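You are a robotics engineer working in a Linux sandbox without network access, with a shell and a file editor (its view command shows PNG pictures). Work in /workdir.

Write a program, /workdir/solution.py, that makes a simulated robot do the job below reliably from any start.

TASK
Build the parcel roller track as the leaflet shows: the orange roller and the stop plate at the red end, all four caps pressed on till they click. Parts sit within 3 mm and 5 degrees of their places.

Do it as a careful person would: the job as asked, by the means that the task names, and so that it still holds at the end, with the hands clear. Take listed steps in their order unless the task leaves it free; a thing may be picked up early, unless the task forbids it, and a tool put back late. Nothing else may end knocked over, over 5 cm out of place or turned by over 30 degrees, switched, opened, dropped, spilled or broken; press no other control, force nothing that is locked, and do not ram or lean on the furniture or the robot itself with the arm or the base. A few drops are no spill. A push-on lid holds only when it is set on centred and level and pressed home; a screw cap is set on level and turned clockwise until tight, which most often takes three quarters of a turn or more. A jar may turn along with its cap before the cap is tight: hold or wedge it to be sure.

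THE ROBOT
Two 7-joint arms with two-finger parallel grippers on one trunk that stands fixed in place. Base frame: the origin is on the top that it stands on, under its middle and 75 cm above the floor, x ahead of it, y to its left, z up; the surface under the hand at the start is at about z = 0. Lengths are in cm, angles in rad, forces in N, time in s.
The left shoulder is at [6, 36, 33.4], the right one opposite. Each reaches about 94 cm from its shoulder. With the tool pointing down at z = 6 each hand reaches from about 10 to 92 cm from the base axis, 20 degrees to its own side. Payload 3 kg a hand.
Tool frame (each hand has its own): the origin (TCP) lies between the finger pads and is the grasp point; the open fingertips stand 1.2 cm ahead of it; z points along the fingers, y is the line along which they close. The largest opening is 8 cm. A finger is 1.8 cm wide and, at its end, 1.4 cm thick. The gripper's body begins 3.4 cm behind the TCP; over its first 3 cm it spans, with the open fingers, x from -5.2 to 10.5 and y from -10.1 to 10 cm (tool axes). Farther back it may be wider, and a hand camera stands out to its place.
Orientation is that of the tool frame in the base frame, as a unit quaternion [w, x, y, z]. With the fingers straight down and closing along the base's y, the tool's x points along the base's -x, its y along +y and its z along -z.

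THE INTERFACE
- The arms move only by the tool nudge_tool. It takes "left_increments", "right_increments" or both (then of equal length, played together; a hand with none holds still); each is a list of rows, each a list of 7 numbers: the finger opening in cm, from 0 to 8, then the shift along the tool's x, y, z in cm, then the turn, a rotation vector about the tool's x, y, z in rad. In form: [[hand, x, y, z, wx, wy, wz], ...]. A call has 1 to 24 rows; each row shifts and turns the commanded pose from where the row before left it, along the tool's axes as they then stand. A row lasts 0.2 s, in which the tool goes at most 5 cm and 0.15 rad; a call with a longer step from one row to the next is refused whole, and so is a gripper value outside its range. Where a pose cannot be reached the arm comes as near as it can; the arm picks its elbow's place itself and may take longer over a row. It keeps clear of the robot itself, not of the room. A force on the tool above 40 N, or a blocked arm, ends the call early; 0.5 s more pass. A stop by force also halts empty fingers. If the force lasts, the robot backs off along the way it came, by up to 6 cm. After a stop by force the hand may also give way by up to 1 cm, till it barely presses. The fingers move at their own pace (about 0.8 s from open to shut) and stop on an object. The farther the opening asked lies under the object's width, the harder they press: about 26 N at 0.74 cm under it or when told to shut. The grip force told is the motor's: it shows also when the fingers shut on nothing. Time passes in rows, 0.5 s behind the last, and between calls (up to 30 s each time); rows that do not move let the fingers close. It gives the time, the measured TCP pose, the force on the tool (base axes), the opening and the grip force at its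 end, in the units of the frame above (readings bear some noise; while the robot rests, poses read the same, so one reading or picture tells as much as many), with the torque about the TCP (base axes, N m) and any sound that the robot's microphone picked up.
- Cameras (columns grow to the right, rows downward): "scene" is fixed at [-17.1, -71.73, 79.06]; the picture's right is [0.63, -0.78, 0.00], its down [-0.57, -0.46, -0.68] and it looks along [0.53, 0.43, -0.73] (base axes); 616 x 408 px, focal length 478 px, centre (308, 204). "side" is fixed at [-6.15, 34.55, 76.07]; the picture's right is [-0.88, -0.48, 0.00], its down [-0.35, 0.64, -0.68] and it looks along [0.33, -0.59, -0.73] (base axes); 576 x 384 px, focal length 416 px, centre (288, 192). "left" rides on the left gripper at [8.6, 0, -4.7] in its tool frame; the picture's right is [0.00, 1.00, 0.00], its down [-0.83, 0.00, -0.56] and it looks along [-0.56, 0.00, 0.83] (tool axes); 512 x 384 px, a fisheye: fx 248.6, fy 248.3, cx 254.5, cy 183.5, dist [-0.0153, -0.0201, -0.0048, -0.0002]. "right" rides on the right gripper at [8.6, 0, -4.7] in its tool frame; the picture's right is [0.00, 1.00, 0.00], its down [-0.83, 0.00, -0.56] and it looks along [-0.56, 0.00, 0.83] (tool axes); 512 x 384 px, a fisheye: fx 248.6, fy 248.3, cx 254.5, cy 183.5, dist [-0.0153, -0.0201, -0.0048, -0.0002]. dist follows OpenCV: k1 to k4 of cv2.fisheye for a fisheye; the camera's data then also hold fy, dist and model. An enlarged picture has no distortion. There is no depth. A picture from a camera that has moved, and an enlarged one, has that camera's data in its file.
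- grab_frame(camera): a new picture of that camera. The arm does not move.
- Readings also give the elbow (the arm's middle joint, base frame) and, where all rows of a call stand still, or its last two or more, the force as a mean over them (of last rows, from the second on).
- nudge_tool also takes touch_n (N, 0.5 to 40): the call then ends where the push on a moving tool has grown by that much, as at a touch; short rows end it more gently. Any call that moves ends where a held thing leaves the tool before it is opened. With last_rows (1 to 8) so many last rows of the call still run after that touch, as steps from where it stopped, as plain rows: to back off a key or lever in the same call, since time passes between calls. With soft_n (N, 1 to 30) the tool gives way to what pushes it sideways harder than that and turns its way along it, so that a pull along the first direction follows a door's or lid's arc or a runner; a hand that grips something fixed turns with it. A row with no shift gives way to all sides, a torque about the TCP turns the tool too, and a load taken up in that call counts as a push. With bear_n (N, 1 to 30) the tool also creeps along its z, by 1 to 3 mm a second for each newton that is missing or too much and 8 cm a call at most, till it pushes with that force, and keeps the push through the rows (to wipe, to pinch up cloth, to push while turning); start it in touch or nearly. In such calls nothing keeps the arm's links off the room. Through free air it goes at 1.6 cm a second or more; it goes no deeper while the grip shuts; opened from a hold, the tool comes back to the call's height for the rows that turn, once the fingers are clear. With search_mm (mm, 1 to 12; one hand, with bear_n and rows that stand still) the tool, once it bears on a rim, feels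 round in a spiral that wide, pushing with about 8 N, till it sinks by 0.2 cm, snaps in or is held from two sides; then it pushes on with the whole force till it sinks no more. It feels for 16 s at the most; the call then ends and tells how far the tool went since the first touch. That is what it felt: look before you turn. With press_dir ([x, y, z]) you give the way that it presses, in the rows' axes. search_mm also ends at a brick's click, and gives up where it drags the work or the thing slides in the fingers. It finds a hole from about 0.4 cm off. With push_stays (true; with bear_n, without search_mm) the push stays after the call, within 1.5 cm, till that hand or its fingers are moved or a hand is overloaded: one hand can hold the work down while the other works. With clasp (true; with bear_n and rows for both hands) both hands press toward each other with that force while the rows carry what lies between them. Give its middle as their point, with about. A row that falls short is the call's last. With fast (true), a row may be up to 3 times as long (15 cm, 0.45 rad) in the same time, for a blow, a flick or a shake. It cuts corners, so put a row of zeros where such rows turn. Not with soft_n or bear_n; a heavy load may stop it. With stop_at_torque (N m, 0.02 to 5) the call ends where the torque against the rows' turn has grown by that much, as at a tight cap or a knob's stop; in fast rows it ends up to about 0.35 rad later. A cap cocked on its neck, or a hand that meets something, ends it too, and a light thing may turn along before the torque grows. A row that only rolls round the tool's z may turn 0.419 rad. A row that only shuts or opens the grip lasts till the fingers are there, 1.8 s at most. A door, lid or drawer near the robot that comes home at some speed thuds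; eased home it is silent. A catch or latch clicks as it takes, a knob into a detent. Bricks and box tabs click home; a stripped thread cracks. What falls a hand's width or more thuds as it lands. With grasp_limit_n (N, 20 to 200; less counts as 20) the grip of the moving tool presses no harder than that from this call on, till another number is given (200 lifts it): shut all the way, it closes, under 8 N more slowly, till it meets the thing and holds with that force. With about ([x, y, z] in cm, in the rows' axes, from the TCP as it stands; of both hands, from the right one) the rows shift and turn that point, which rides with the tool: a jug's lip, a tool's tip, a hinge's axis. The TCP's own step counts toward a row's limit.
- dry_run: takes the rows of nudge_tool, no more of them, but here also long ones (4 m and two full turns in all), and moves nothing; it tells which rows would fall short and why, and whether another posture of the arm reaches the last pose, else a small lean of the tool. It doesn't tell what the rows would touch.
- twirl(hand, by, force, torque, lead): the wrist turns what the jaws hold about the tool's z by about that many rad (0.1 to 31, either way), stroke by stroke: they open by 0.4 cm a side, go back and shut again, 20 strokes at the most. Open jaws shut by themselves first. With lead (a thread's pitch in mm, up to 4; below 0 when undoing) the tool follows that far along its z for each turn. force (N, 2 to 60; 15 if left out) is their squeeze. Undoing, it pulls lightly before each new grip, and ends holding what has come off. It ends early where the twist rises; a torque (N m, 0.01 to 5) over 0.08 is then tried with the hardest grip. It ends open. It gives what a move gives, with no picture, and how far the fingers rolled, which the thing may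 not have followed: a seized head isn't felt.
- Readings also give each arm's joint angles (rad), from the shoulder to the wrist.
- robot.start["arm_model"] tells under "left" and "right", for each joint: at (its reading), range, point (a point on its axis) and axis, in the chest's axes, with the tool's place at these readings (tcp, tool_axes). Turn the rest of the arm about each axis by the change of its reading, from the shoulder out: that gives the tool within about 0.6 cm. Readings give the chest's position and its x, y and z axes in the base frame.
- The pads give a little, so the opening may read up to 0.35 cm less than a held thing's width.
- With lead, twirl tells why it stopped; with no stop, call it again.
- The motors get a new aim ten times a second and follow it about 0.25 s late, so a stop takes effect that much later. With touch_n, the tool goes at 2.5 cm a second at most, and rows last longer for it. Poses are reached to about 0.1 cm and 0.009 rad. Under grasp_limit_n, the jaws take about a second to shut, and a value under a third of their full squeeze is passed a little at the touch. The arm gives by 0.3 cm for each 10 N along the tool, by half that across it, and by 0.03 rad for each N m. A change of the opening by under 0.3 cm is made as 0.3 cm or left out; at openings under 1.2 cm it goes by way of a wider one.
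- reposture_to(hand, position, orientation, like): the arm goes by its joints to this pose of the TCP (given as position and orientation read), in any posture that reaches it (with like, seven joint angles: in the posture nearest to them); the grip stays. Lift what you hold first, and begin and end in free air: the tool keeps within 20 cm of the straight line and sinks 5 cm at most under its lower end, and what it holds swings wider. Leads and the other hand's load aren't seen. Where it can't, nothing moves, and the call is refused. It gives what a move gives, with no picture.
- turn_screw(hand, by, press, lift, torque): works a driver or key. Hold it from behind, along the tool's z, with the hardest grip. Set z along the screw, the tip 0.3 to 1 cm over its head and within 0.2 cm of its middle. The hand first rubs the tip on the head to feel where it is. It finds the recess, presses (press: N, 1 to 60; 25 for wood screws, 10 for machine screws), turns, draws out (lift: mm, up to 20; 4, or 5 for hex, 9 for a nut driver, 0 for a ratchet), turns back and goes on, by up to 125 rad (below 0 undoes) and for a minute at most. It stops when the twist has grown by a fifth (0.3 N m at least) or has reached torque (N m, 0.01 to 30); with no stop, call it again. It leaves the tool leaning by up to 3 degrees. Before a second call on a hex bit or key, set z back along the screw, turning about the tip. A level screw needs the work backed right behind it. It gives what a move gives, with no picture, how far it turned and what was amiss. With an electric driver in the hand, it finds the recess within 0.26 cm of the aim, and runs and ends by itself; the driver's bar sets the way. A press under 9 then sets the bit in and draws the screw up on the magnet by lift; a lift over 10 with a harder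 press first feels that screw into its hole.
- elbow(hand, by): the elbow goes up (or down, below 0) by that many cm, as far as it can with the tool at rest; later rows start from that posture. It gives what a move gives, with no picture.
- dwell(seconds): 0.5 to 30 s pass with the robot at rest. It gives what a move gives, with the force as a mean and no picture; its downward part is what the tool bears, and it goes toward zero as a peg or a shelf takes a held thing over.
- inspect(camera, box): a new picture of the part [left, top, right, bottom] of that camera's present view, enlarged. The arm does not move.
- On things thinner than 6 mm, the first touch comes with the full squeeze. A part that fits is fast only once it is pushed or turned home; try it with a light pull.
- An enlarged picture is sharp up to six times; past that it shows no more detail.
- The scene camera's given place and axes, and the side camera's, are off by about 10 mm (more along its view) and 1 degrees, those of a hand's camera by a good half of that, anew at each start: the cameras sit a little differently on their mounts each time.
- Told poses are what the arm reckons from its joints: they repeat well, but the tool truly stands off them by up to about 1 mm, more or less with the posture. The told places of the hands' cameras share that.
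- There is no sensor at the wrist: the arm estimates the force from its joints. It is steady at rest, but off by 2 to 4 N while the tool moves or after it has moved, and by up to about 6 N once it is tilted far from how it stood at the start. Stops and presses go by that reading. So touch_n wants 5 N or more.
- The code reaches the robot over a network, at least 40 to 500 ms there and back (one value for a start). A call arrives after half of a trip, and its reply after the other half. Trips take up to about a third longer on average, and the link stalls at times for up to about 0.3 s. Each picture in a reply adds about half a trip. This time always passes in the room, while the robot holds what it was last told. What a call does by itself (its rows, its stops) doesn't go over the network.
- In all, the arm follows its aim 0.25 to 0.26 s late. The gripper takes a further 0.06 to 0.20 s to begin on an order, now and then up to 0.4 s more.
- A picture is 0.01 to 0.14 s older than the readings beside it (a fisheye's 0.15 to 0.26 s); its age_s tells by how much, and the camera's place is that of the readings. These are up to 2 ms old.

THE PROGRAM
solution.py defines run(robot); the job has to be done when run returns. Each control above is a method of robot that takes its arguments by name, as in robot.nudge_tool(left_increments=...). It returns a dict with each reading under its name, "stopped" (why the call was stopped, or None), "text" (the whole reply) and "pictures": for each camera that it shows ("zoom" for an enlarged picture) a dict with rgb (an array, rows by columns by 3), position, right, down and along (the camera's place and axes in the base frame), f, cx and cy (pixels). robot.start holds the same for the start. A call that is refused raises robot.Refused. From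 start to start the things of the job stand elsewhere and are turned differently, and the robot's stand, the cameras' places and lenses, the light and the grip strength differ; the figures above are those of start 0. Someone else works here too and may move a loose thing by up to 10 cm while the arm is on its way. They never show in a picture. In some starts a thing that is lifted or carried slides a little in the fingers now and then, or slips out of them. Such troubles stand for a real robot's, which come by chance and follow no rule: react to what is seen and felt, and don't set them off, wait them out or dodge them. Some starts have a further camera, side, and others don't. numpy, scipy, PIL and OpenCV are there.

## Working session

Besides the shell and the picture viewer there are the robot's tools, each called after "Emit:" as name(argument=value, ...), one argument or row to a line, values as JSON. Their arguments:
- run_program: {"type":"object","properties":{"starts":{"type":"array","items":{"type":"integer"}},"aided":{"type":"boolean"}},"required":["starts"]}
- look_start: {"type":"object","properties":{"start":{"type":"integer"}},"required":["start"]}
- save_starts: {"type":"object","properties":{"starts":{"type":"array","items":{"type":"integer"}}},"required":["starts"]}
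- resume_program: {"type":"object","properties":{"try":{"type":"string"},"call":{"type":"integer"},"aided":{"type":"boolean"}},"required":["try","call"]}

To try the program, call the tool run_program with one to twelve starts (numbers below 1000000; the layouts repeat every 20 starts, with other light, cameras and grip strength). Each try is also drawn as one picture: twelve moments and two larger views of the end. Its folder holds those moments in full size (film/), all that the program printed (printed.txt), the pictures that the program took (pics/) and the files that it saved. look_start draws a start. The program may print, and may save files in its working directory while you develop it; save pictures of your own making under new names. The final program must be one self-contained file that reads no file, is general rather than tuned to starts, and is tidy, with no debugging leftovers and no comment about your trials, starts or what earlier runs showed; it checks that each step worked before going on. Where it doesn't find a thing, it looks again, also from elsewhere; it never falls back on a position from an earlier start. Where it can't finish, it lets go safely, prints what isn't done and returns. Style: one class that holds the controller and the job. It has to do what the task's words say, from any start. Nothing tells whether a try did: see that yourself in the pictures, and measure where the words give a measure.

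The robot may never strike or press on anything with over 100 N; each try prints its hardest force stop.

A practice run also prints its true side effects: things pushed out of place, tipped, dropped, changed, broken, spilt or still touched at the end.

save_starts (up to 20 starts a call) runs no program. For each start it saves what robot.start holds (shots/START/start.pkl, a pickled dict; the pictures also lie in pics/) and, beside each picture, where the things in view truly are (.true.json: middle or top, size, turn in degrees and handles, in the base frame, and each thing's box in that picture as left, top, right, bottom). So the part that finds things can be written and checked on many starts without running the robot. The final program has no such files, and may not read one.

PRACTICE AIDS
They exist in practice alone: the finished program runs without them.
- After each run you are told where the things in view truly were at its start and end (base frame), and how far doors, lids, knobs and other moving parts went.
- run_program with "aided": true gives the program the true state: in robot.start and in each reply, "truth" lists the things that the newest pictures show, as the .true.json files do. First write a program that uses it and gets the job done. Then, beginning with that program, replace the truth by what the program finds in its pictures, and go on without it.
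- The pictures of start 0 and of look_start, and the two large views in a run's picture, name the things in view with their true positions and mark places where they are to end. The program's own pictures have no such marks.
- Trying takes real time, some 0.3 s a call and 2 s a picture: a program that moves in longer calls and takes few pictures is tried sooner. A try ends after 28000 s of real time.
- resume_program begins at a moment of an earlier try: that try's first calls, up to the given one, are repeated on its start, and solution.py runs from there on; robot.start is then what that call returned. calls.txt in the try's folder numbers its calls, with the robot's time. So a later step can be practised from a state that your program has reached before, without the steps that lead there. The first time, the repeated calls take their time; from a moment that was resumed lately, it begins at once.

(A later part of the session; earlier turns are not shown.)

```bash
cd /workdir && ls -la && cat lib0.py && cat off.py && cat solution.py | tail -60
```

```text
total 72
drwxr-xr-x  7 agent agent 4096 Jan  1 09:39 .
drwxr-xr-x 22 root  root  4096 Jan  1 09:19 ..
-rw-r--r--  1 agent agent 2419 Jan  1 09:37 ba1.py
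-rw-r--r--  1 agent agent  368 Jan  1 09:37 cal0.npy
-rw-r--r--  1 agent agent 2028 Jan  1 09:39 fd2.py
-rw-r--r--  1 agent agent  345 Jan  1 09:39 fd3.py
-rw-r--r--  1 agent agent 4250 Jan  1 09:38 fitdim.py
-rw-r--r--  1 agent agent 3927 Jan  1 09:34 lib0.py
-rw-r--r--  1 agent agent  493 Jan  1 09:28 mont.py
-rw-r--r--  1 agent agent 2382 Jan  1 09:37 off.py
drwxr-xr-x  2 agent agent 4096 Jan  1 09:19 pics
drwxr-xr-x  8 agent agent 4096 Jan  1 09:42 runs
drwxr-xr-x 22 agent agent 4096 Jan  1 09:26 shots
-rw-r--r--  1 agent agent 5992 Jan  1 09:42 solution.py
drwxr-xr-x  3 agent agent 4096 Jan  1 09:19 start0
drwxr-xr-x  2 agent agent 4096 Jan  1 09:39 v
import numpy as np, cv2, pickle, time
from scipy.spatial.transform import Rotation as Rot
def qR(q): return Rot.from_quat([q[1],q[2],q[3],q[0]]).as_matrix()
def Rq(R):
    q=Rot.from_matrix(R).as_quat(); return [float(q[3]),float(q[0]),float(q[1]),float(q[2])]
DOWN=np.diag([-1.,1,-1])
def ori(yaw=0,pitch=0,roll=0):
    return Rot.from_euler('z',yaw,degrees=True).as_matrix()@Rot.from_euler('y',pitch,degrees=True).as_matrix()@Rot.from_euler('x',roll,degrees=True).as_matrix()@DOWN
class Dev:
    def __init__(s,robot):
        s.r=robot; s.last=robot.start; s.n=0; s.op={'left':8,'right':8}
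    def pose(s,h): return np.array(s.last[h+'_position']),qR(s.last[h+'_orientation'])
    def rows(s,h,p,R,step=4.0,ang=0.14):
        p0,R0=s.pose(h); p=np.array(p,float)
        rv=Rot.from_matrix(R0.T@R).as_rotvec()
        n=int(max(1,np.ceil(np.linalg.norm(p-p0)/step),np.ceil(np.linalg.norm(rv)/ang)))
        out=[];Rc=R0
        for i in range(n):
            d=Rc.T@((p-p0)/n)
            out.append([s.op[h]]+[float(x) for x in d]+[float(x) for x in rv/n]); Rc=Rc@Rot.from_rotvec(rv/n).as_matrix()
        return out
    def go(s,h,p,R,step=4.0,**k):
        rows=s.rows(h,p,R,step)
        for i in range(0,len(rows),24):
            s.last=s.r.nudge_tool(**{h+'_increments':rows[i:i+24]},**k)
            if s.last['stopped']: break
        pp,RR=s.pose(h)
        print('go',h,np.round(p,2),'err',np.round(pp-p,2),np.round(Rot.from_matrix(RR@R.T).as_rotvec(),3),s.last['stopped'],s.last[h+'_joint angles'],s.last[h+'_contact_force'],list(s.last['pictures']),s.last['clock'])
    def shot(s,cam,name,box=None):
        r=s.r.grab_frame(camera=cam) if box is None else s.r.inspect(camera=cam,box=box)
        pic=r['pictures']['zoom' if box is not None else cam]
        pic=dict(pic); 
        for h in ('left','right'): pic[h+'_pose']=s.pose(h)
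        pickle.dump(pic,open(name+'.pkl','wb'))
        cv2.imwrite(name+'.png',pic['rgb'][:,:,::-1])
        print('shot',name,pic['rgb'].shape,pic['f'],r.get('clock'))
        return r
def fish(pic,P):
    P=np.atleast_2d(P)-pic['position']
    x,y,z=P@pic['right'],P@pic['down'],P@pic['along']
    if pic.get('model')!='fisheye':
        return np.c_[pic['cx']+pic['f']*x/z,pic['cy']+pic.get('fy',pic['f'])*y/z]
    r=np.hypot(x,y)+1e-9; th=np.arctan2(r,z); k=pic['dist']
    td=th*(1+k[0]*th**2+k[1]*th**4+k[2]*th**6+k[3]*th**8)
    return np.c_[pic['cx']+pic['f']*td*x/r,pic['cy']+pic['fy']*td*y/r]
def zoom(d,cam,pic,P,half,name):
    u,v=fish(pic,P)[0]
    box=[int(max(0,u-half)),int(max(0,v-half)),int(min(pic['rgb'].shape[1],u+half)),int(min(pic['rgb'].shape[0],v+half))]
    try: return d.shot(cam,name,box)
    except d.r.Refused as e: print('refused',name,box,e)
CAM=np.array([8.65,0,-4.78]); AX=np.array([-0.5614,0,0.8276])
def look(d,h,target,dist,yaw,pitch,roll=0):
    R=ori(yaw,pitch,roll); p=np.array(target)-R@(CAM+dist*AX)
    d.go(h,p,R); d.last=d.r.dwell(seconds=0.5)
def campic(d,h):
    p,R=d.pose(h)
    return dict(position=p+R@CAM,right=R@[0,1,0],down=R@[-0.8276,0,-0.5614],along=R@AX,f=248.6,fy=248.3,cx=254.5,cy=183.5,dist=[-0.0153,-0.0201,-0.0048,-0.0002],model='fisheye',rgb=np.zeros((384,512,3)))
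def zbox(d,h,P,name,m=8):
    uv=fish(campic(d,h),P); lo=uv.min(0)-m; hi=uv.max(0)+m
    box=[int(max(0,lo[0])),int(max(0,lo[1])),int(min(512,hi[0])),int(min(384,hi[1]))]
    try: return d.shot(h,name,box)
    except d.r.Refused as e: print('refused',name,box,e)
def corners(c,s): return np.array([[c[0]+i*s[0]/2,c[1]+j*s[1]/2,c[2]+k*s[2]/2] for i in(-1,1) for j in(-1,1) for k in(-1,1)])
def dry(d,h,wps):
    p0,R0=d.pose(h); rows=[]
    for p,R in wps:
        p=np.array(p,float)
        rows.append([d.op[h]]+list(map(float,R0.T@(p-p0)))+list(map(float,Rot.from_matrix(R0.T@R).as_rotvec())))
        p0,R0=p,R
    try:
        r=d.r.dry_run(**{h+'_increments':rows}); return r
    except d.r.Refused as e: return {'text':'refused '+str(e)}
import numpy as np, cv2, pickle
from scipy.spatial.transform import Rotation as Rot
from scipy.optimize import least_squares
from scipy import ndimage as ndi
def load(run,n): return pickle.load(open(f'/workdir/runs/{run}/{n}.pkl','rb'))
def camRp(pic,cal=None):
    R=np.array([pic['right'],pic['down'],pic['along']]).T; p=np.array(pic['position'])
    if cal is not None:
        p=p+R@cal[3:6]; R=R@Rot.from_rotvec(cal[:3]).as_matrix()
    return R,p
def proj(pic,P,cal=None):
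    R,p=camRp(pic,cal); Q=(np.atleast_2d(P)-p)@R
    return np.c_[pic['cx']+pic['f']*Q[:,0]/Q[:,2],pic['cy']+pic['f']*Q[:,1]/Q[:,2]]
def rays(pic,uv,cal=None):
    R,p=camRp(pic,cal); uv=np.atleast_2d(uv)
    return p,np.c_[(uv[:,0]-pic['cx'])/pic['f'],(uv[:,1]-pic['cy'])/pic['f'],np.ones(len(uv))]@R.T
def onz(pic,uv,z,cal=None):
    p,d=rays(pic,uv,cal); return p+d*((z-p[2])/d[:,2])[:,None]
def edge_obs(pic,segs,cal,w,step=6):
    """segs: (n,2,3). returns list (seg index, t, uv found, normal, strength)"""
    img=cv2.GaussianBlur(pic['rgb'].astype(np.float32),(0,0),0.8); out=[]
    for k,(A,B) in enumerate(segs):
        a,b=proj(pic,[A,B],cal); L=np.linalg.norm(b-a)
        if L<6: continue
        n=int(min(30,max(2,L/step))); t=np.linspace(0,1,n+2)[1:-1]
        uv=proj(pic,A+t[:,None]*(B-A),cal); tg=(b-a)/L; nr=np.array([-tg[1],tg[0]])
        s=np.arange(-w-1,w+1.01,0.25)
        pr=0
        for o in (-1.5,0,1.5):
            X=uv[:,None,:]+s[None,:,None]*nr+o*tg
            pr=pr+cv2.remap(img,X[...,0].astype(np.float32),X[...,1].astype(np.float32),cv2.INTER_LINEAR)/3
        g=np.linalg.norm(pr[:,8:]-pr[:,:-8],axis=2); ss=s[4:-4]
        for i in range(n):
            if not(5<uv[i,0]<507 and 5<uv[i,1]<507): continue
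            j=np.argmax(g[i])
            if j==0 or j==len(ss)-1 or g[i,j]<6: continue
            lo,hi=max(0,j-5),min(len(ss),j+6); ww=np.maximum(g[i,lo:hi]-0.6*g[i,j],0)
            out.append((k,t[i],*(uv[i]+nr*(ww@ss[lo:hi]/ww.sum())),*nr,g[i,j]))
    return np.array(out).reshape(-1,7)
def draw(pic,segs,cal,sc=2,col=(255,0,255)):
    im=cv2.resize(pic['rgb'],None,fx=sc,fy=sc,interpolation=cv2.INTER_CUBIC)
    im=np.clip((im/255.)**0.7*255,0,255).astype(np.uint8)
    for A,B in segs:
        a,b=(proj(pic,[A,B],cal)+0.5)*sc-0.5
        cv2.line(im,tuple((a*16).astype(int)),tuple((b*16).astype(int)),col,1,cv2.LINE_AA,4)
    return im[:,:,::-1]
    td=th*(1+k[0]*th**2+k[1]*th**4+k[2]*th**6+k[3]*th**8)
    return np.c_[pic['cx']+pic['f']*td*x/r,pic['cy']+pic['fy']*td*y/r]
def zoom(d,cam,pic,P,half,name):
    u,v=fish(pic,P)[0]
    box=[int(max(0,u-half)),int(max(0,v-half)),int(min(pic['rgb'].shape[1],u+half)),int(min(pic['rgb'].shape[0],v+half))]
    try: return d.shot(cam,name,box)
    except d.r.Refused as e: print('refused',name,box,e)
CAM=np.array([8.65,0,-4.78]); AX=np.array([-0.5614,0,0.8276])
def look(d,h,target,dist,yaw,pitch,roll=0):
    R=ori(yaw,pitch,roll); p=np.array(target)-R@(CAM+dist*AX)
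    d.go(h,p,R); d.last=d.r.dwell(seconds=0.5)
def campic(d,h):
    p,R=d.pose(h)
    return dict(position=p+R@CAM,right=R@[0,1,0],down=R@[-0.8276,0,-0.5614],along=R@AX,f=248.6,fy=248.3,cx=254.5,cy=183.5,dist=[-0.0153,-0.0201,-0.0048,-0.0002],model='fisheye',rgb=np.zeros((384,512,3)))
def zbox(d,h,P,name,m=8):
    uv=fish(campic(d,h),P); lo=uv.min(0)-m; hi=uv.max(0)+m
    box=[int(max(0,lo[0])),int(max(0,lo[1])),int(min(512,hi[0])),int(min(384,hi[1]))]
    try: return d.shot(h,name,box)
    except d.r.Refused as e: print('refused',name,box,e)
def corners(c,s): return np.array([[c[0]+i*s[0]/2,c[1]+j*s[1]/2,c[2]+k*s[2]/2] for i in(-1,1) for j in(-1,1) for k in(-1,1)])
def dry(d,h,wps):
    p0,R0=d.pose(h); rows=[]
    for p,R in wps:
        p=np.array(p,float)
        rows.append([d.op[h]]+list(map(float,R0.T@(p-p0)))+list(map(float,Rot.from_matrix(R0.T@R).as_rotvec())))
        p0,R0=p,R
    try:
        r=d.r.dry_run(**{h+'_increments':rows}); return r
    except d.r.Refused as e: return {'text':'refused '+str(e)}
def run(robot):
    d=Dev(robot)
    d.go('left',[40,20,35],ori(0))
    d.go('left',[25,60,35],ori(45))
    look(d,'right',[30,-24,1],30,0,34)
    r=d.shot('right','a')
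    for t in r['truth']['things'] if isinstance(r['truth'],dict) else r['truth']:
        if 'track' in t['name']: print(t)
    d.go('right',[30,-15,14],ori(90,30))
    def show(tag,p,R):
        pp,RR=d.pose('right'); print(tag,np.round(pp-p,3),np.round(Rot.from_matrix(RR@R.T).as_rotvec()*1000,1),d.last['right_contact_force'])
    for P in ([29.5,-24,11],[17.7,-24,11]):
        R=ori(90,30); d.go('right',P,R)
        for k in range(2):
            d.last=robot.nudge_tool(right_increments=[[8,0,0,0,0,0,0]]); show('zero',P,R)
        d.last=robot.dwell(seconds=1); show('dwell',P,R)
        for k in range(4):
            d.last=robot.nudge_tool(right_increments=d.rows('right',P,R)); show('corr',P,R)
        for k in range(4):
            d.last=robot.nudge_tool(right_increments=[[8,0,.03,0,0,0,.002]]); show('step',P,R)
        for k in range(4):
            d.last=robot.nudge_tool(right_increments=[[8,0,-.03,0,0,0,-.002]]); show('back',P,R)
    d.go('right',[29.5,-20,12],ori(90,30))
    for y in (-22,-24,-27):
      for pit in (10,20,25,30):
        r=dry(d,'right',[((29.5,y,10),ori(90,pit)),((17.7,y,10),ori(90,pit)),((17.7,y,3),ori(90,pit))]); print('rail',y,pit,r['text'][:200])
    for P,yaw in [((29.8,-4,2.2),0),((40,15,2.2),0),((46,22,2.2),0),((40,15,2.2),180),((46,22,2.2),180),((20,0,2.2),0)]:
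        r=dry(d,'right',[((30,-5,14),ori((90+yaw)/2,30)),((P[0],P[1],12),ori(yaw,30)),(P,ori(yaw,30))]); print('pick',P,yaw,r['text'][:200])
    d.go('right',[29.5,-24,14],ori(0,30))
    for P,yaw,pit in [((17.7,-37.5,7.5),y,p) for y in (-30,-15,0,15) for p in (35,40,45)]+[((17.7,-10.5,7.5),y,p) for y in (0,45) for p in (0,20,30)]+[((23.6,-35.6,6.8),0,p) for p in (25,30,35)]+[((23.6,-32.6,3.2),0,p) for p in (22,26,30)]:
        r=dry(d,'right',[((P[0]+6,P[1],P[2]+6),ori(yaw,pit)),((P[0],P[1],P[2]+5),ori(yaw,pit)),(P,ori(yaw,pit))]); print('put',P,yaw,pit,r['text'][:200])
```

View /workdir/start0/pics/000_scene.png

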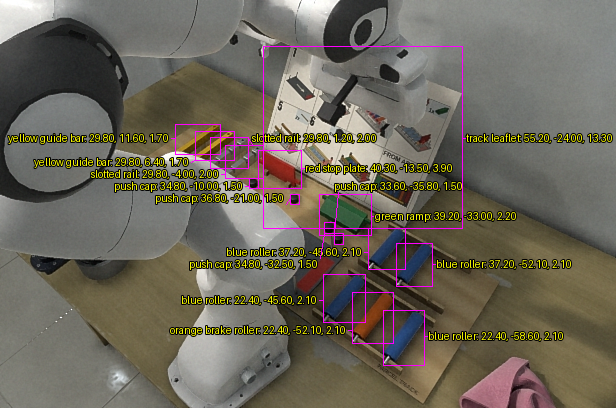

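```bash
cd /workdir && ls runs/* v shots/0 shots/0/pics && cat shots/0/pics/*scene*.true.json | head -c 5000; cat fitdim.py ba1.py fd2.py
```

```text
runs/002_start5:
pics

runs/003_start0:
base.pkl
base.png
calls.txt
film
film.png
leaf.pkl
leaf.png
leafz.pkl
leafz.png
leafz0.pkl
leafz0.png
leafz1.pkl
leafz1.png
leafz2.pkl
leafz2.png
leafz3.pkl
leafz3.png
leafz4.pkl
leafz4.png
leafz5.pkl
leafz5.png
pics
printed.txt
scene.pkl
scene.png
side.pkl
side.png
solution.py

runs/004_start0:
barz.pkl
barz.png
base.pkl
base.png
calls.txt
cap.pkl
cap.png
film
film.png
leaf.pkl
leaf.png
panel0.pkl
panel0.png
panel1.pkl
panel1.png
panel2.pkl
panel2.png
panel3.pkl
panel3.png
panel4.pkl
panel4.png
panel5.pkl
panel5.png
panel6.pkl
panel6.png
panel7.pkl
panel7.png
pics
pin0.pkl
pin0.png
pin1.pkl
pin1.png
pin2.pkl
pin2.png
pin3.pkl
pin3.png
printed.txt
rails.pkl
rails.png
rails2.pkl
rails2.png
railz0.pkl
railz0.png
railz1.pkl
railz1.png
railz2.pkl
railz2.png
railz3.pkl
railz3.png
ramp.pkl
ramp.png
ramp2.pkl
ramp2.png
rollers.pkl
rollers.png
rollz.pkl
rollz.png
solution.py
stop.pkl
stop.png
stop2.pkl
stop2.png
text.pkl
text.png

runs/005_start0:
calls.txt
film
film.png
pics
printed.txt
scene.pkl
scene.png
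side.pkl
side.png
solution.py

runs/006_start0:
calls.txt
film
film.png
hand0.pkl
hand0.png
hand1.pkl
hand1.png
hand2.pkl
hand2.png
handf0.pkl
handf0.png
handf1.pkl
handf1.png
handf2.pkl
handf2.png
lb0.pkl
lb0.png
lb1.pkl
lb1.png
lb2.pkl
lb2.png
lb3.pkl
lb3.png
lb4.pkl
lb4.png
lb5.pkl
lb5.png
lf0.pkl
lf0.png
lf1.pkl
lf1.png
lf2.pkl
lf2.png
lf3.pkl
lf3.png
lf4.pkl
lf4.png
lf5.pkl
lf5.png
lrail0.pkl
lrail0.png
lrail1.pkl
lrail1.png
lrail2.pkl
lrail2.png
lrail3.pkl
lrail3.png
lrail4.pkl
lrail4.png
lrail5.pkl
lrail5.png
lrailend0.pkl
lrailend0.png
lrailend1.pkl
lrailend1.png
lrailend2.pkl
lrailend2.png
lrailend3.pkl
lrailend3.png
lrailend4.pkl
lrailend4.png
lrailend5.pkl
lrailend5.png
lramp0.pkl
lramp0.png
lramp1.pkl
lramp1.png
lramp2.pkl
lramp2.png
lramp3.pkl
lramp3.png
lramp4.pkl
lramp4.png
lramp5.pkl
lramp5.png
lstop0.pkl
lstop0.png
lstop1.pkl
lstop1.png
lstop2.pkl
lstop2.png
lstop3.pkl
lstop3.png
lstop4.pkl
lstop4.png
lstop5.pkl
lstop5.png
pics
printed.txt
rb0.pkl
rb0.png
rb1.pkl
rb1.png
rb2.pkl
rb2.png
rb3.pkl
rb3.png
rb4.pkl
rb4.png
rb5.pkl
rb5.png
rb6.pkl
rb6.png
rf0.pkl
rf0.png
rf1.pkl
rf1.png
rf2.pkl
rf2.png
rf3.pkl
rf3.png
rf4.pkl
rf4.png
rf5.pkl
rf5.png
rf6.pkl
rf6.png
rfing0.pkl
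rfing0.png
rfing2.pkl
rfing2.png
rfing4.pkl
rfing4.png
rfing8.pkl
rfing8.png
rpa0.pkl
rpa0.png
rpa1.pkl
rpa1.png
rpa2.pkl
rpa2.png
rpa3.pkl
rpa3.png
rpa4.pkl
rpa4.png
rpa5.pkl
rpa5.png
rpa6.pkl
rpa6.png
rpb0.pkl
rpb0.png
rpb1.pkl
rpb1.png
rpb2.pkl
rpb2.png
rpb3.pkl
rpb3.png
rpb4.pkl
rpb4.png
rpb5.pkl
rpb5.png
rpb6.pkl
rpb6.png
rramp0.pkl
rramp0.png
rramp1.pkl
rramp1.png
rramp2.pkl
rramp2.png
rramp3.pkl
rramp3.png
rramp4.pkl
rramp4.png
rramp5.pkl
rramp5.png
rramp6.pkl
rramp6.png
rroll0.pkl
rroll0.png
rroll1.pkl
rroll1.png
rroll2.pkl
rroll2.png
rroll3.pkl
rroll3.png
rroll4.pkl
rroll4.png
rroll5.pkl
rroll5.png
rroll6.pkl
rroll6.png
rstop0.pkl
rstop0.png
rstop1.pkl
rstop1.png
rstop2.pkl
rstop2.png
rstop3.pkl
rstop3.png
rstop4.pkl
rstop4.png
rstop5.pkl
rstop5.png
rstop6.pkl
rstop6.png
solution.py

runs/007_start0:
a.pkl
a.png
calls.txt
film
film.png
pics
printed.txt
solution.py

shots/0:
pics
start.pkl

shots/0/pics:
000_left.json
000_left.png
000_left.true.json
000_right.json
000_right.png
000_right.true.json
000_scene.json
000_scene.png
000_scene.true.json
000_side.json
000_side.png
000_side.true.json

v:
a.png
b.png
c.png
fit_rail.png
fit_ramp.png
fit_stop.png
fit_t.png
p0.png
p1.png
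p2.png
p3.png
p4.png
p5.png
p6.png
p7.png
{"time_s": 0.0, "things": [{"name": "slotted rail", "centre": [29.8, -4.0, 2.0], "size": [28.6, 1.4, 2.8], "yaw": 0.0, "tilt": 0, "foot_top_z": [0.6, 3.4], "box": [225, 145, 263, 178]}, {"name": "yellow guide bar", "centre": [29.8, 6.4, 1.7], "size": [28.6, 1.4, 2.2], "yaw": 0.0, "tilt": 0, "foot_top_z": [0.6, 2.8], "box": [195, 131, 234, 160]}, {"name": "slotted rail", "centre": [29.8, 1.2, 2.0], "size": [28.6, 1.4, 2.8], "yaw": 0.0, "tilt": 0, "foot_top_z": [0.6, 3.4], "box": [210, 137, 248, 168]}, {"name": "yellow guide bar", "centre": [29.8, 11.6, 1.7], "size": [28.6, 1.4, 2.2], "yaw": 0.0, "tilt": 0, "foot_top_z": [0.6, 2.8], "box": [175, 124, 220, 154]}, {"name": "blue roller", "centre": [22.4, -45.6, 2.1], "size": [2.5, 2.5, 12.8], "yaw": -90.0, "tilt": 90, "foot_top_z": [0.6, 3.6], "box": [323, 274, 365, 322]}, {"name": "blue roller", "centre": [22.4, -58.6, 2.1], "size": [2.5, 2.5, 12.8], "yaw": -90.0, "tilt": 90, "foot_top_z": [0.6, 3.6], "box": [383, 310, 424, 365]}, {"name": "blue roller", "centre": [37.2, -45.6, 2.1], "size": [2.5, 2.5, 12.8], "yaw": -90.0, "tilt": 90, "foot_top_z": [0.6, 3.6], "box": [368, 228, 405, 269]}, {"name": "blue roller", "centre": [37.2, -52.1, 2.1], "size": [2.5, 2.5, 12.8], "yaw": -90.0, "tilt": 90, "foot_top_z": [0.6, 3.6], "box": [396, 243, 432, 286]}, {"name": "orange brake roller", "centre": [22.4, -52.1, 2.1], "size": [2.5, 2.5, 12.8], "yaw": -90.0, "tilt": 90, "foot_top_z": [0.6, 3.6], "box": [352, 292, 393, 343]}, {"name": "red stop plate", "centre": [40.3, -13.5, 3.9], "size": [0.6, 12.8, 6.2], "yaw": 0.0, "tilt": 0, "foot_top_z": [0.8, 7.0], "box": [258, 150, 301, 188]}, {"name": "green ramp", "centre": [39.2, -33.0, 2.2], "size": [4.2, 12.8, 3.1], "yaw": 0.0, "tilt": 0, "foot_top_z":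 [0.6, 3.7], "box": [319, 194, 371, 235]}, {"name": "push cap", "centre": [34.8, -10.0, 1.5], "size": [2.0, 2.0, 1.7], "yaw": -90.0, "tilt": 0, "foot_top_z": [0.6, 2.3], "box": [249, 178, 258, 188]}, {"name": "push cap", "centre": [36.8, -21.0, 1.5], "size": [2.0, 2.0, 1.7], "yaw": 55.0, "tilt": 0, "foot_top_z": [0.6, 2.3], "box": [290, 194, 299, 204]}, {"name": "push cap", "centre": [34.8, -32.5, 1.5], "size": [2.0, 2.0, 1.7], "yaw": -90.0, "tilt": 0, "foot_top_z": [0.6, 2.3], "box": [324, 222, 334, 233]}, {"name": "push cap", "centre": [33.6, -35.8, 1.5], "size": [2.0, 2.0, 1.7], "yaw": 94.0, "tilt": 0, "foot_top_z": [0.6, 2.3], "box": [334, 233, 343, 244]}, {"name": "track leaflet", "centre": [55.2, -24.0, 13.3], "size": [42.0, 19.3, 26.5], "yaw": -90.0, "tilt": 0, "foot_top_z": [0.0, 26.5], "box": [263, 46, 462, 228]}]}from off import *
from scipy.spatial import ConvexHull
np.set_printoptions(precision=3,suppress=True,linewidth=170)
X=np.load('cal0.npy')
def prism(prof,y0,y1):
    n=len(prof); V=np.array([(a,y,b) for y in (y0,y1) for a,b in prof],float)
    E=[(i,(i+1)%n) for i in range(n)]+[(n+i,n+(i+1)%n) for i in range(n)]+[(i,n+i) for i in range(n)]
    return V,E
def rect(x0,x1,z0,z1): return [(x0,z0),(x1,z0),(x1,z1),(x0,z1)]
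def ramp(g):
    L,xf,xb,hf,xt,H,t0,t1,z0,z1,T=g
    return [prism([(xf,0),(xb,0),(xb,H),(xt,H),(xf,hf)],-L,L),prism(rect(t0,t1,z0,z1),L,T),prism(rect(t0,t1,z0,z1),-T,-L)]
def stop(g):
    L,t,H,z0,z1,T=g
    return [prism(rect(-t,t,0,H),-L,L),prism(rect(-t,t,z0,z1),L,T),prism(rect(-t,t,z0,z1),-T,-L)]
def rail(g):
    s1,s2,s3,sw,ch,chd,dep,H,W,L=g
    sl=[-s3,-s2,-s1,0,s1,s2,s3]; out=[prism(rect(-L,L,0,H-dep),-W,W)]
    ed=[-L]+[v for s in sl for v in (s-sw,s+sw)]+[L]
    for i in range(8):
        a,b=ed[2*i:2*i+2]; ca=ch if i else 1e-3; cb=ch if i<7 else 1e-3
        out.append(prism([(a,H-dep),(b,H-dep),(b,H-chd),(b-cb,H),(a+ca,H),(a,H-chd)],-W,W))
    return out
def segs(pcs,b):
    R=Rot.from_euler('z',b[3]).as_matrix()
    return np.array([[V[i],V[j]] for V,E in pcs for i,j in E])@R.T+b[:3]
def hidden(pcs,b,P,c,pic,h):
    R=Rot.from_euler('z',b[3]).as_matrix(); hid=np.zeros(len(P),bool)
    hulls=[V@R.T+b[:3] for V,E in pcs]
    p,Rt=pic[h+'_pose']
    for s in(-1,1):
        hulls.append(np.array([(x,s*y,z) for x in(-1.2,1.2) for y,z in[(3.7,1.5),(5.7,1.5),(7,-3.4),(3.7,-3.4)]])@Rt.T+p)
    for V in hulls:
        eq=ConvexHull(V).equations; d=c-P; a=P@eq[:,:3].T+eq[:,3]+0.02; bb=d@eq[:,:3].T
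        with np.errstate(all='ignore'): t=-a/bb
        lo=np.where(bb<0,t,0).max(1); hi=np.where(bb>0,t,1).min(1); hid|=lo<hi
    return hid
def fit(fn,g0,b0,names,out,ws=(8,5,3,2),fixz=False):
    pics=[load(*n) for n in names]; hs=['right' if p['position'][1]-0 is not None and np.linalg.norm(p['position']-p['right_pose'][0])<11 else 'left' for p in pics]
    cals=[X[:6] if h=='right' else X[6:12] for h in hs]
    g0=np.array(g0,float); n=len(pics); x=np.r_[b0,g0,np.zeros(3)]
    def B(x,i): return x[:4]+(np.r_[x[-3:],0] if hs[i]=='left' else 0)
    for w in ws:
        obs=[]
        for i,pic in enumerate(pics):
            pcs=fn(x[4:-3]); S=segs(pcs,B(x,i)); o=edge_obs(pic,S,cals[i],w,4); k=o[:,0].astype(int)
            P=S[k,0]+o[:,1:2]*(S[k,1]-S[k,0]); obs.append(o[~hidden(pcs,B(x,i),P,camRp(pic,cals[i])[1],pic,hs[i])])
        def res(x):
            out=[]; pcs=fn(x[4:-3])
            for i,pic in enumerate(pics):
                S=segs(pcs,B(x,i)); o=obs[i]; k=o[:,0].astype(int); P=S[k,0]+o[:,1:2]*(S[k,1]-S[k,0])
                out.append(((proj(pic,P,cals[i])-o[:,2:4])*o[:,4:6]).sum(1))
            return np.r_[np.concatenate(out),(x[4:-3]-g0)*2,(x[:4]-b0)*2,x[-3:]*2]
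        x=least_squares(res,x,loss='cauchy',f_scale=w/4).x
    print(out,x[:4],x[4:-3],x[-3:],np.median(abs(res(x))))
    ims=[]
    for i,pic in enumerate(pics[:6]):
        im=draw(pic,[],None,1).copy(); pcs=fn(x[4:-3]); S=segs(pcs,B(x,i))
        P=np.concatenate([A+np.linspace(0,1,int(np.linalg.norm(Bb-A)*8)+2)[:,None]*(Bb-A) for A,Bb in S]); P=P[~hidden(pcs,B(x,i),P,camRp(pic,cals[i])[1],pic,hs[i])]
        for u,v in np.round(proj(pic,P,cals[i])).astype(int):
            if 0<=u<512 and 0<=v<512: im[v,u]=(255,0,255) if out!='stop' else (255,255,0)
        ims.append(im)
    cv2.imwrite('v/fit_%s.png'%out,np.vstack([np.hstack(ims[:3]),np.hstack(ims[3:6])]))
if __name__=='__main__':
    r='006_start0';q='004_start0'
    fit(ramp,[4.8,-2.1,2.1,1.4,.9,3.1,1.1,1.7,1.5,2.6,6.4],[39.2,-33.05,.68,0],[(q,'ramp2'),(q,'ramp'),(r,'rramp6'),(r,'lramp2'),(r,'lramp5'),(r,'rramp0')]+[(r,'rramp%d'%i) for i in range(1,6)]+[(r,'lramp%d'%i) for i in (0,1,3,4)],'ramp')
    fit(stop,[4.8,.3,6.2,1.3,2.4,6.4],[40.3,-13.55,.88,0],[(q,'stop2'),(q,'stop'),(r,'rstop6'),(r,'lstop2'),(r,'lstop5'),(r,'rstop0')]+[(r,'rstop%d'%i) for i in range(1,6)]+[(r,'lstop%d'%i) for i in (0,1,3,4)],'stop')
    fit(rail,[4.2,8.4,11.5,.38,.13,.2,1.3,2.8,.7,14.3],[29.7,-4,.7,0],[(q,'railz0'),(q,'railz1'),(q,'railz2'),(q,'railz3'),(r,'lrailend4'),(r,'lrail4'),(r,'lrailend5'),(r,'lrail5'),(r,'lrailend1')],'rail',ws=(8,5,3,2,2))
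from off import *
np.set_printoptions(precision=3,suppress=True,linewidth=170)
run='006_start0'
names=['rb%d'%i for i in range(7)]+['lb%d'%i for i in range(6)]
pics=[load(run,n) for n in names]
# geometry: bed frame u = toward red end, v
def geo(g):
    tip,sh,tail,hw,sw,r0,r1,rw,L,W=g
    arrow=[(tip,0),(sh,hw),(sh,sw),(tail,sw),(tail,-sw),(sh,-sw),(sh,-hw)]
    rect=[(r0,rw),(r1,rw),(r1,-rw),(r0,-rw)]
    pl=[(L,W),(L,-W),(-L,-W),(-L,W)]
    S=[]
    for poly in (arrow,rect,pl):
        for i in range(len(poly)): S.append([(*poly[i],0),(*poly[(i+1)%len(poly)],0)])
    return np.array(S,float)
def world(S,b):
    return S@Rot.from_euler('z',b[3]).as_matrix().T+b[:3]
g0=np.array([6.1,2.4,-6.2,2.05,.58,12.4,15.3,4.75,15.8,7.7])
x=np.r_[np.zeros(12),[22.9,-24,1.2,-np.pi/2],[23.6,-24,1.2,-np.pi/2],g0]
# coarse init from arrow mask
def arrowpts(pic):
    im=pic['rgb'].astype(float); m=(im.min(2)>130)&(im.max(2)-im.min(2)<45)
    lab,n=ndi.label(m); c=proj(pic,[23.6,-24,1.2])[0]
    best=min(range(1,n+1),key=lambda k: np.linalg.norm(np.argwhere(lab==k).mean(0)[::-1]-c)+(1e3 if not 300<(lab==k).sum()<9000 else 0))
    return np.argwhere(lab==best)[:,::-1]
def unpack(x,i):
    h=0 if names[i][0]=='r' else 1
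    return x[6*h:6*h+6],x[12+4*h:16+4*h]
offs=[]
for i,pic in enumerate(pics):
    cal,b=unpack(x,i); P=onz(pic,arrowpts(pic),1.2); offs.append(np.r_[np.median(P[:,0]),(P[:,1].min()+P[:,1].max())/2]); print(names[i],offs[-1],np.ptp(P[:,1]))
for it,w in enumerate([8,5,3,2,2]):
    obs=[]
    for i,pic in enumerate(pics):
        cal,b=unpack(x,i); b=b.copy()
        if it==0: b[:2]=offs[i]
        S=world(geo(x[20:30]),b)
        obs.append(edge_obs(pic,S if it>0 else S[:11],cal,w))
    def res(x,sp=False):
        out=[]
        for i,pic in enumerate(pics):
            cal,b=unpack(x,i); S=world(geo(x[20:30]),b); o=obs[i]; k=o[:,0].astype(int)
            P=S[k,0]+o[:,1:2]*(S[k,1]-S[k,0])
            out.append(((proj(pic,P,cal)-o[:,2:4])*o[:,4:6]).sum(1))
        if sp: return out
        return np.r_[np.concatenate(out),x[0:3]/.01*.3,x[3:6]/.5*.3,x[6:9]/.01*.3,x[9:12]/.5*.3,(x[20:30]-g0)*.1]
    r=least_squares(res,x,loss='cauchy',f_scale=0.5 if it else 2,x_scale='jac'); x=r.x
    print(it,x[:6],x[6:12],'\n',x[12:16],x[16:20],'\n',x[20:],'\n',np.array([np.median(abs(e)) for e in res(x,True)]))
J=r.jac; print('sd',np.sqrt(np.diag(np.linalg.inv(J.T@J)))*.3)
np.save('cal0.npy',x)
from fitdim import *
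r='006_start0';q='004_start0'
fit(ramp,[5,-2.1,2.1,1.4,.6,3.1,.8,1.4,1.6,2.5,6.4],[39.2,-33.1,.55,0],[(q,'ramp2'),(q,'ramp'),(r,'rramp6'),(r,'lramp2'),(r,'lramp5'),(r,'rramp0')]+[(r,'rramp%d'%i) for i in range(1,6)]+[(r,'lramp%d'%i) for i in (0,1,3,4)],'ramp',ws=(5,3,2))
fit(rail,[4.27,8.54,11.5,.34,.13,.15,1.1,2.8,.7,14.3],[29.7,-4,.6,0],[(q,'railz2'),(q,'railz3'),(r,'lrailend4'),(r,'lrail4'),(r,'lrailend5'),(r,'lrail5'),(r,'lrailend1')],'rail',ws=(4,3,2,2))
# pin tips: bright small discs
def tri(obs):
    A=0;b=0
    for p,d in obs:
        d=d/np.linalg.norm(d); M=np.eye(3)-np.outer(d,d); A=A+M; b=b+M@p
    P=np.linalg.solve(A,b); return P,[round(float(np.linalg.norm(np.cross(P-p,d/np.linalg.norm(d)))),3) for p,d in obs]
for nm,P0 in (('rpa',[29.5,-37.6,7.6]),('rpb',[17.7,-10.6,7.6])):
    obs=[]
    for i in range(7):
        pic=load(r,nm+str(i)); u,v=proj(pic,P0,X[:6])[0]; g=cv2.GaussianBlur(pic['rgb'].min(2).astype(np.float32),(0,0),1)
        rad=0.17*pic['f']/np.linalg.norm(P0-pic['position'])
        dog=cv2.GaussianBlur(g,(0,0),rad*.7)-cv2.GaussianBlur(g,(0,0),rad*1.5)
        yy,xx=np.mgrid[:512,:512]; dog[np.hypot(xx-u,yy-v)>3*rad]=-1e3
        vv,uu=np.unravel_index(dog.argmax(),dog.shape); p,d=rays(pic,[uu,vv],X[:6]); obs.append((p,d[0]))
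    print(nm,tri(obs))
for nm,z in(('lrail4',3.4),('lrail4',2.8)):
    pic=load(r,nm); g=pic['rgb'].astype(float).max(2); lab,n=ndi.label(g<60)
    for k in range(1,n+1):
        m=lab==k
        if 50<m.sum()<200: c=np.argwhere(m).mean(0)[::-1]; print(z,onz(pic,c,z,X[6:12]),2*np.sqrt(m.sum()/np.pi)*27/pic['f'])
pic=load(r,'lrailend4'); print(onz(pic,[[1892-1536,1185-1024],[1927-1536,1185-1024]],3.4,X[6:12]))
pic=load(r,'rpa2'); print(onz(pic,[[726-512,1255-1024],[750-512,1255-1024],[745-512,1235-1024],[735-512,1278-1024]],7.5,X[:6]))
pic=load(r,'rroll2'); print(onz(pic,[[24,1200-1024],[128,1200-1024],[75,1045-1024],[75,1089-1024],[75,1412-1024],[75,1446-1024],[66,1060-1024],[83,1060-1024]],2.3,X[:6]))
pic=load(r,'rfing8')
```

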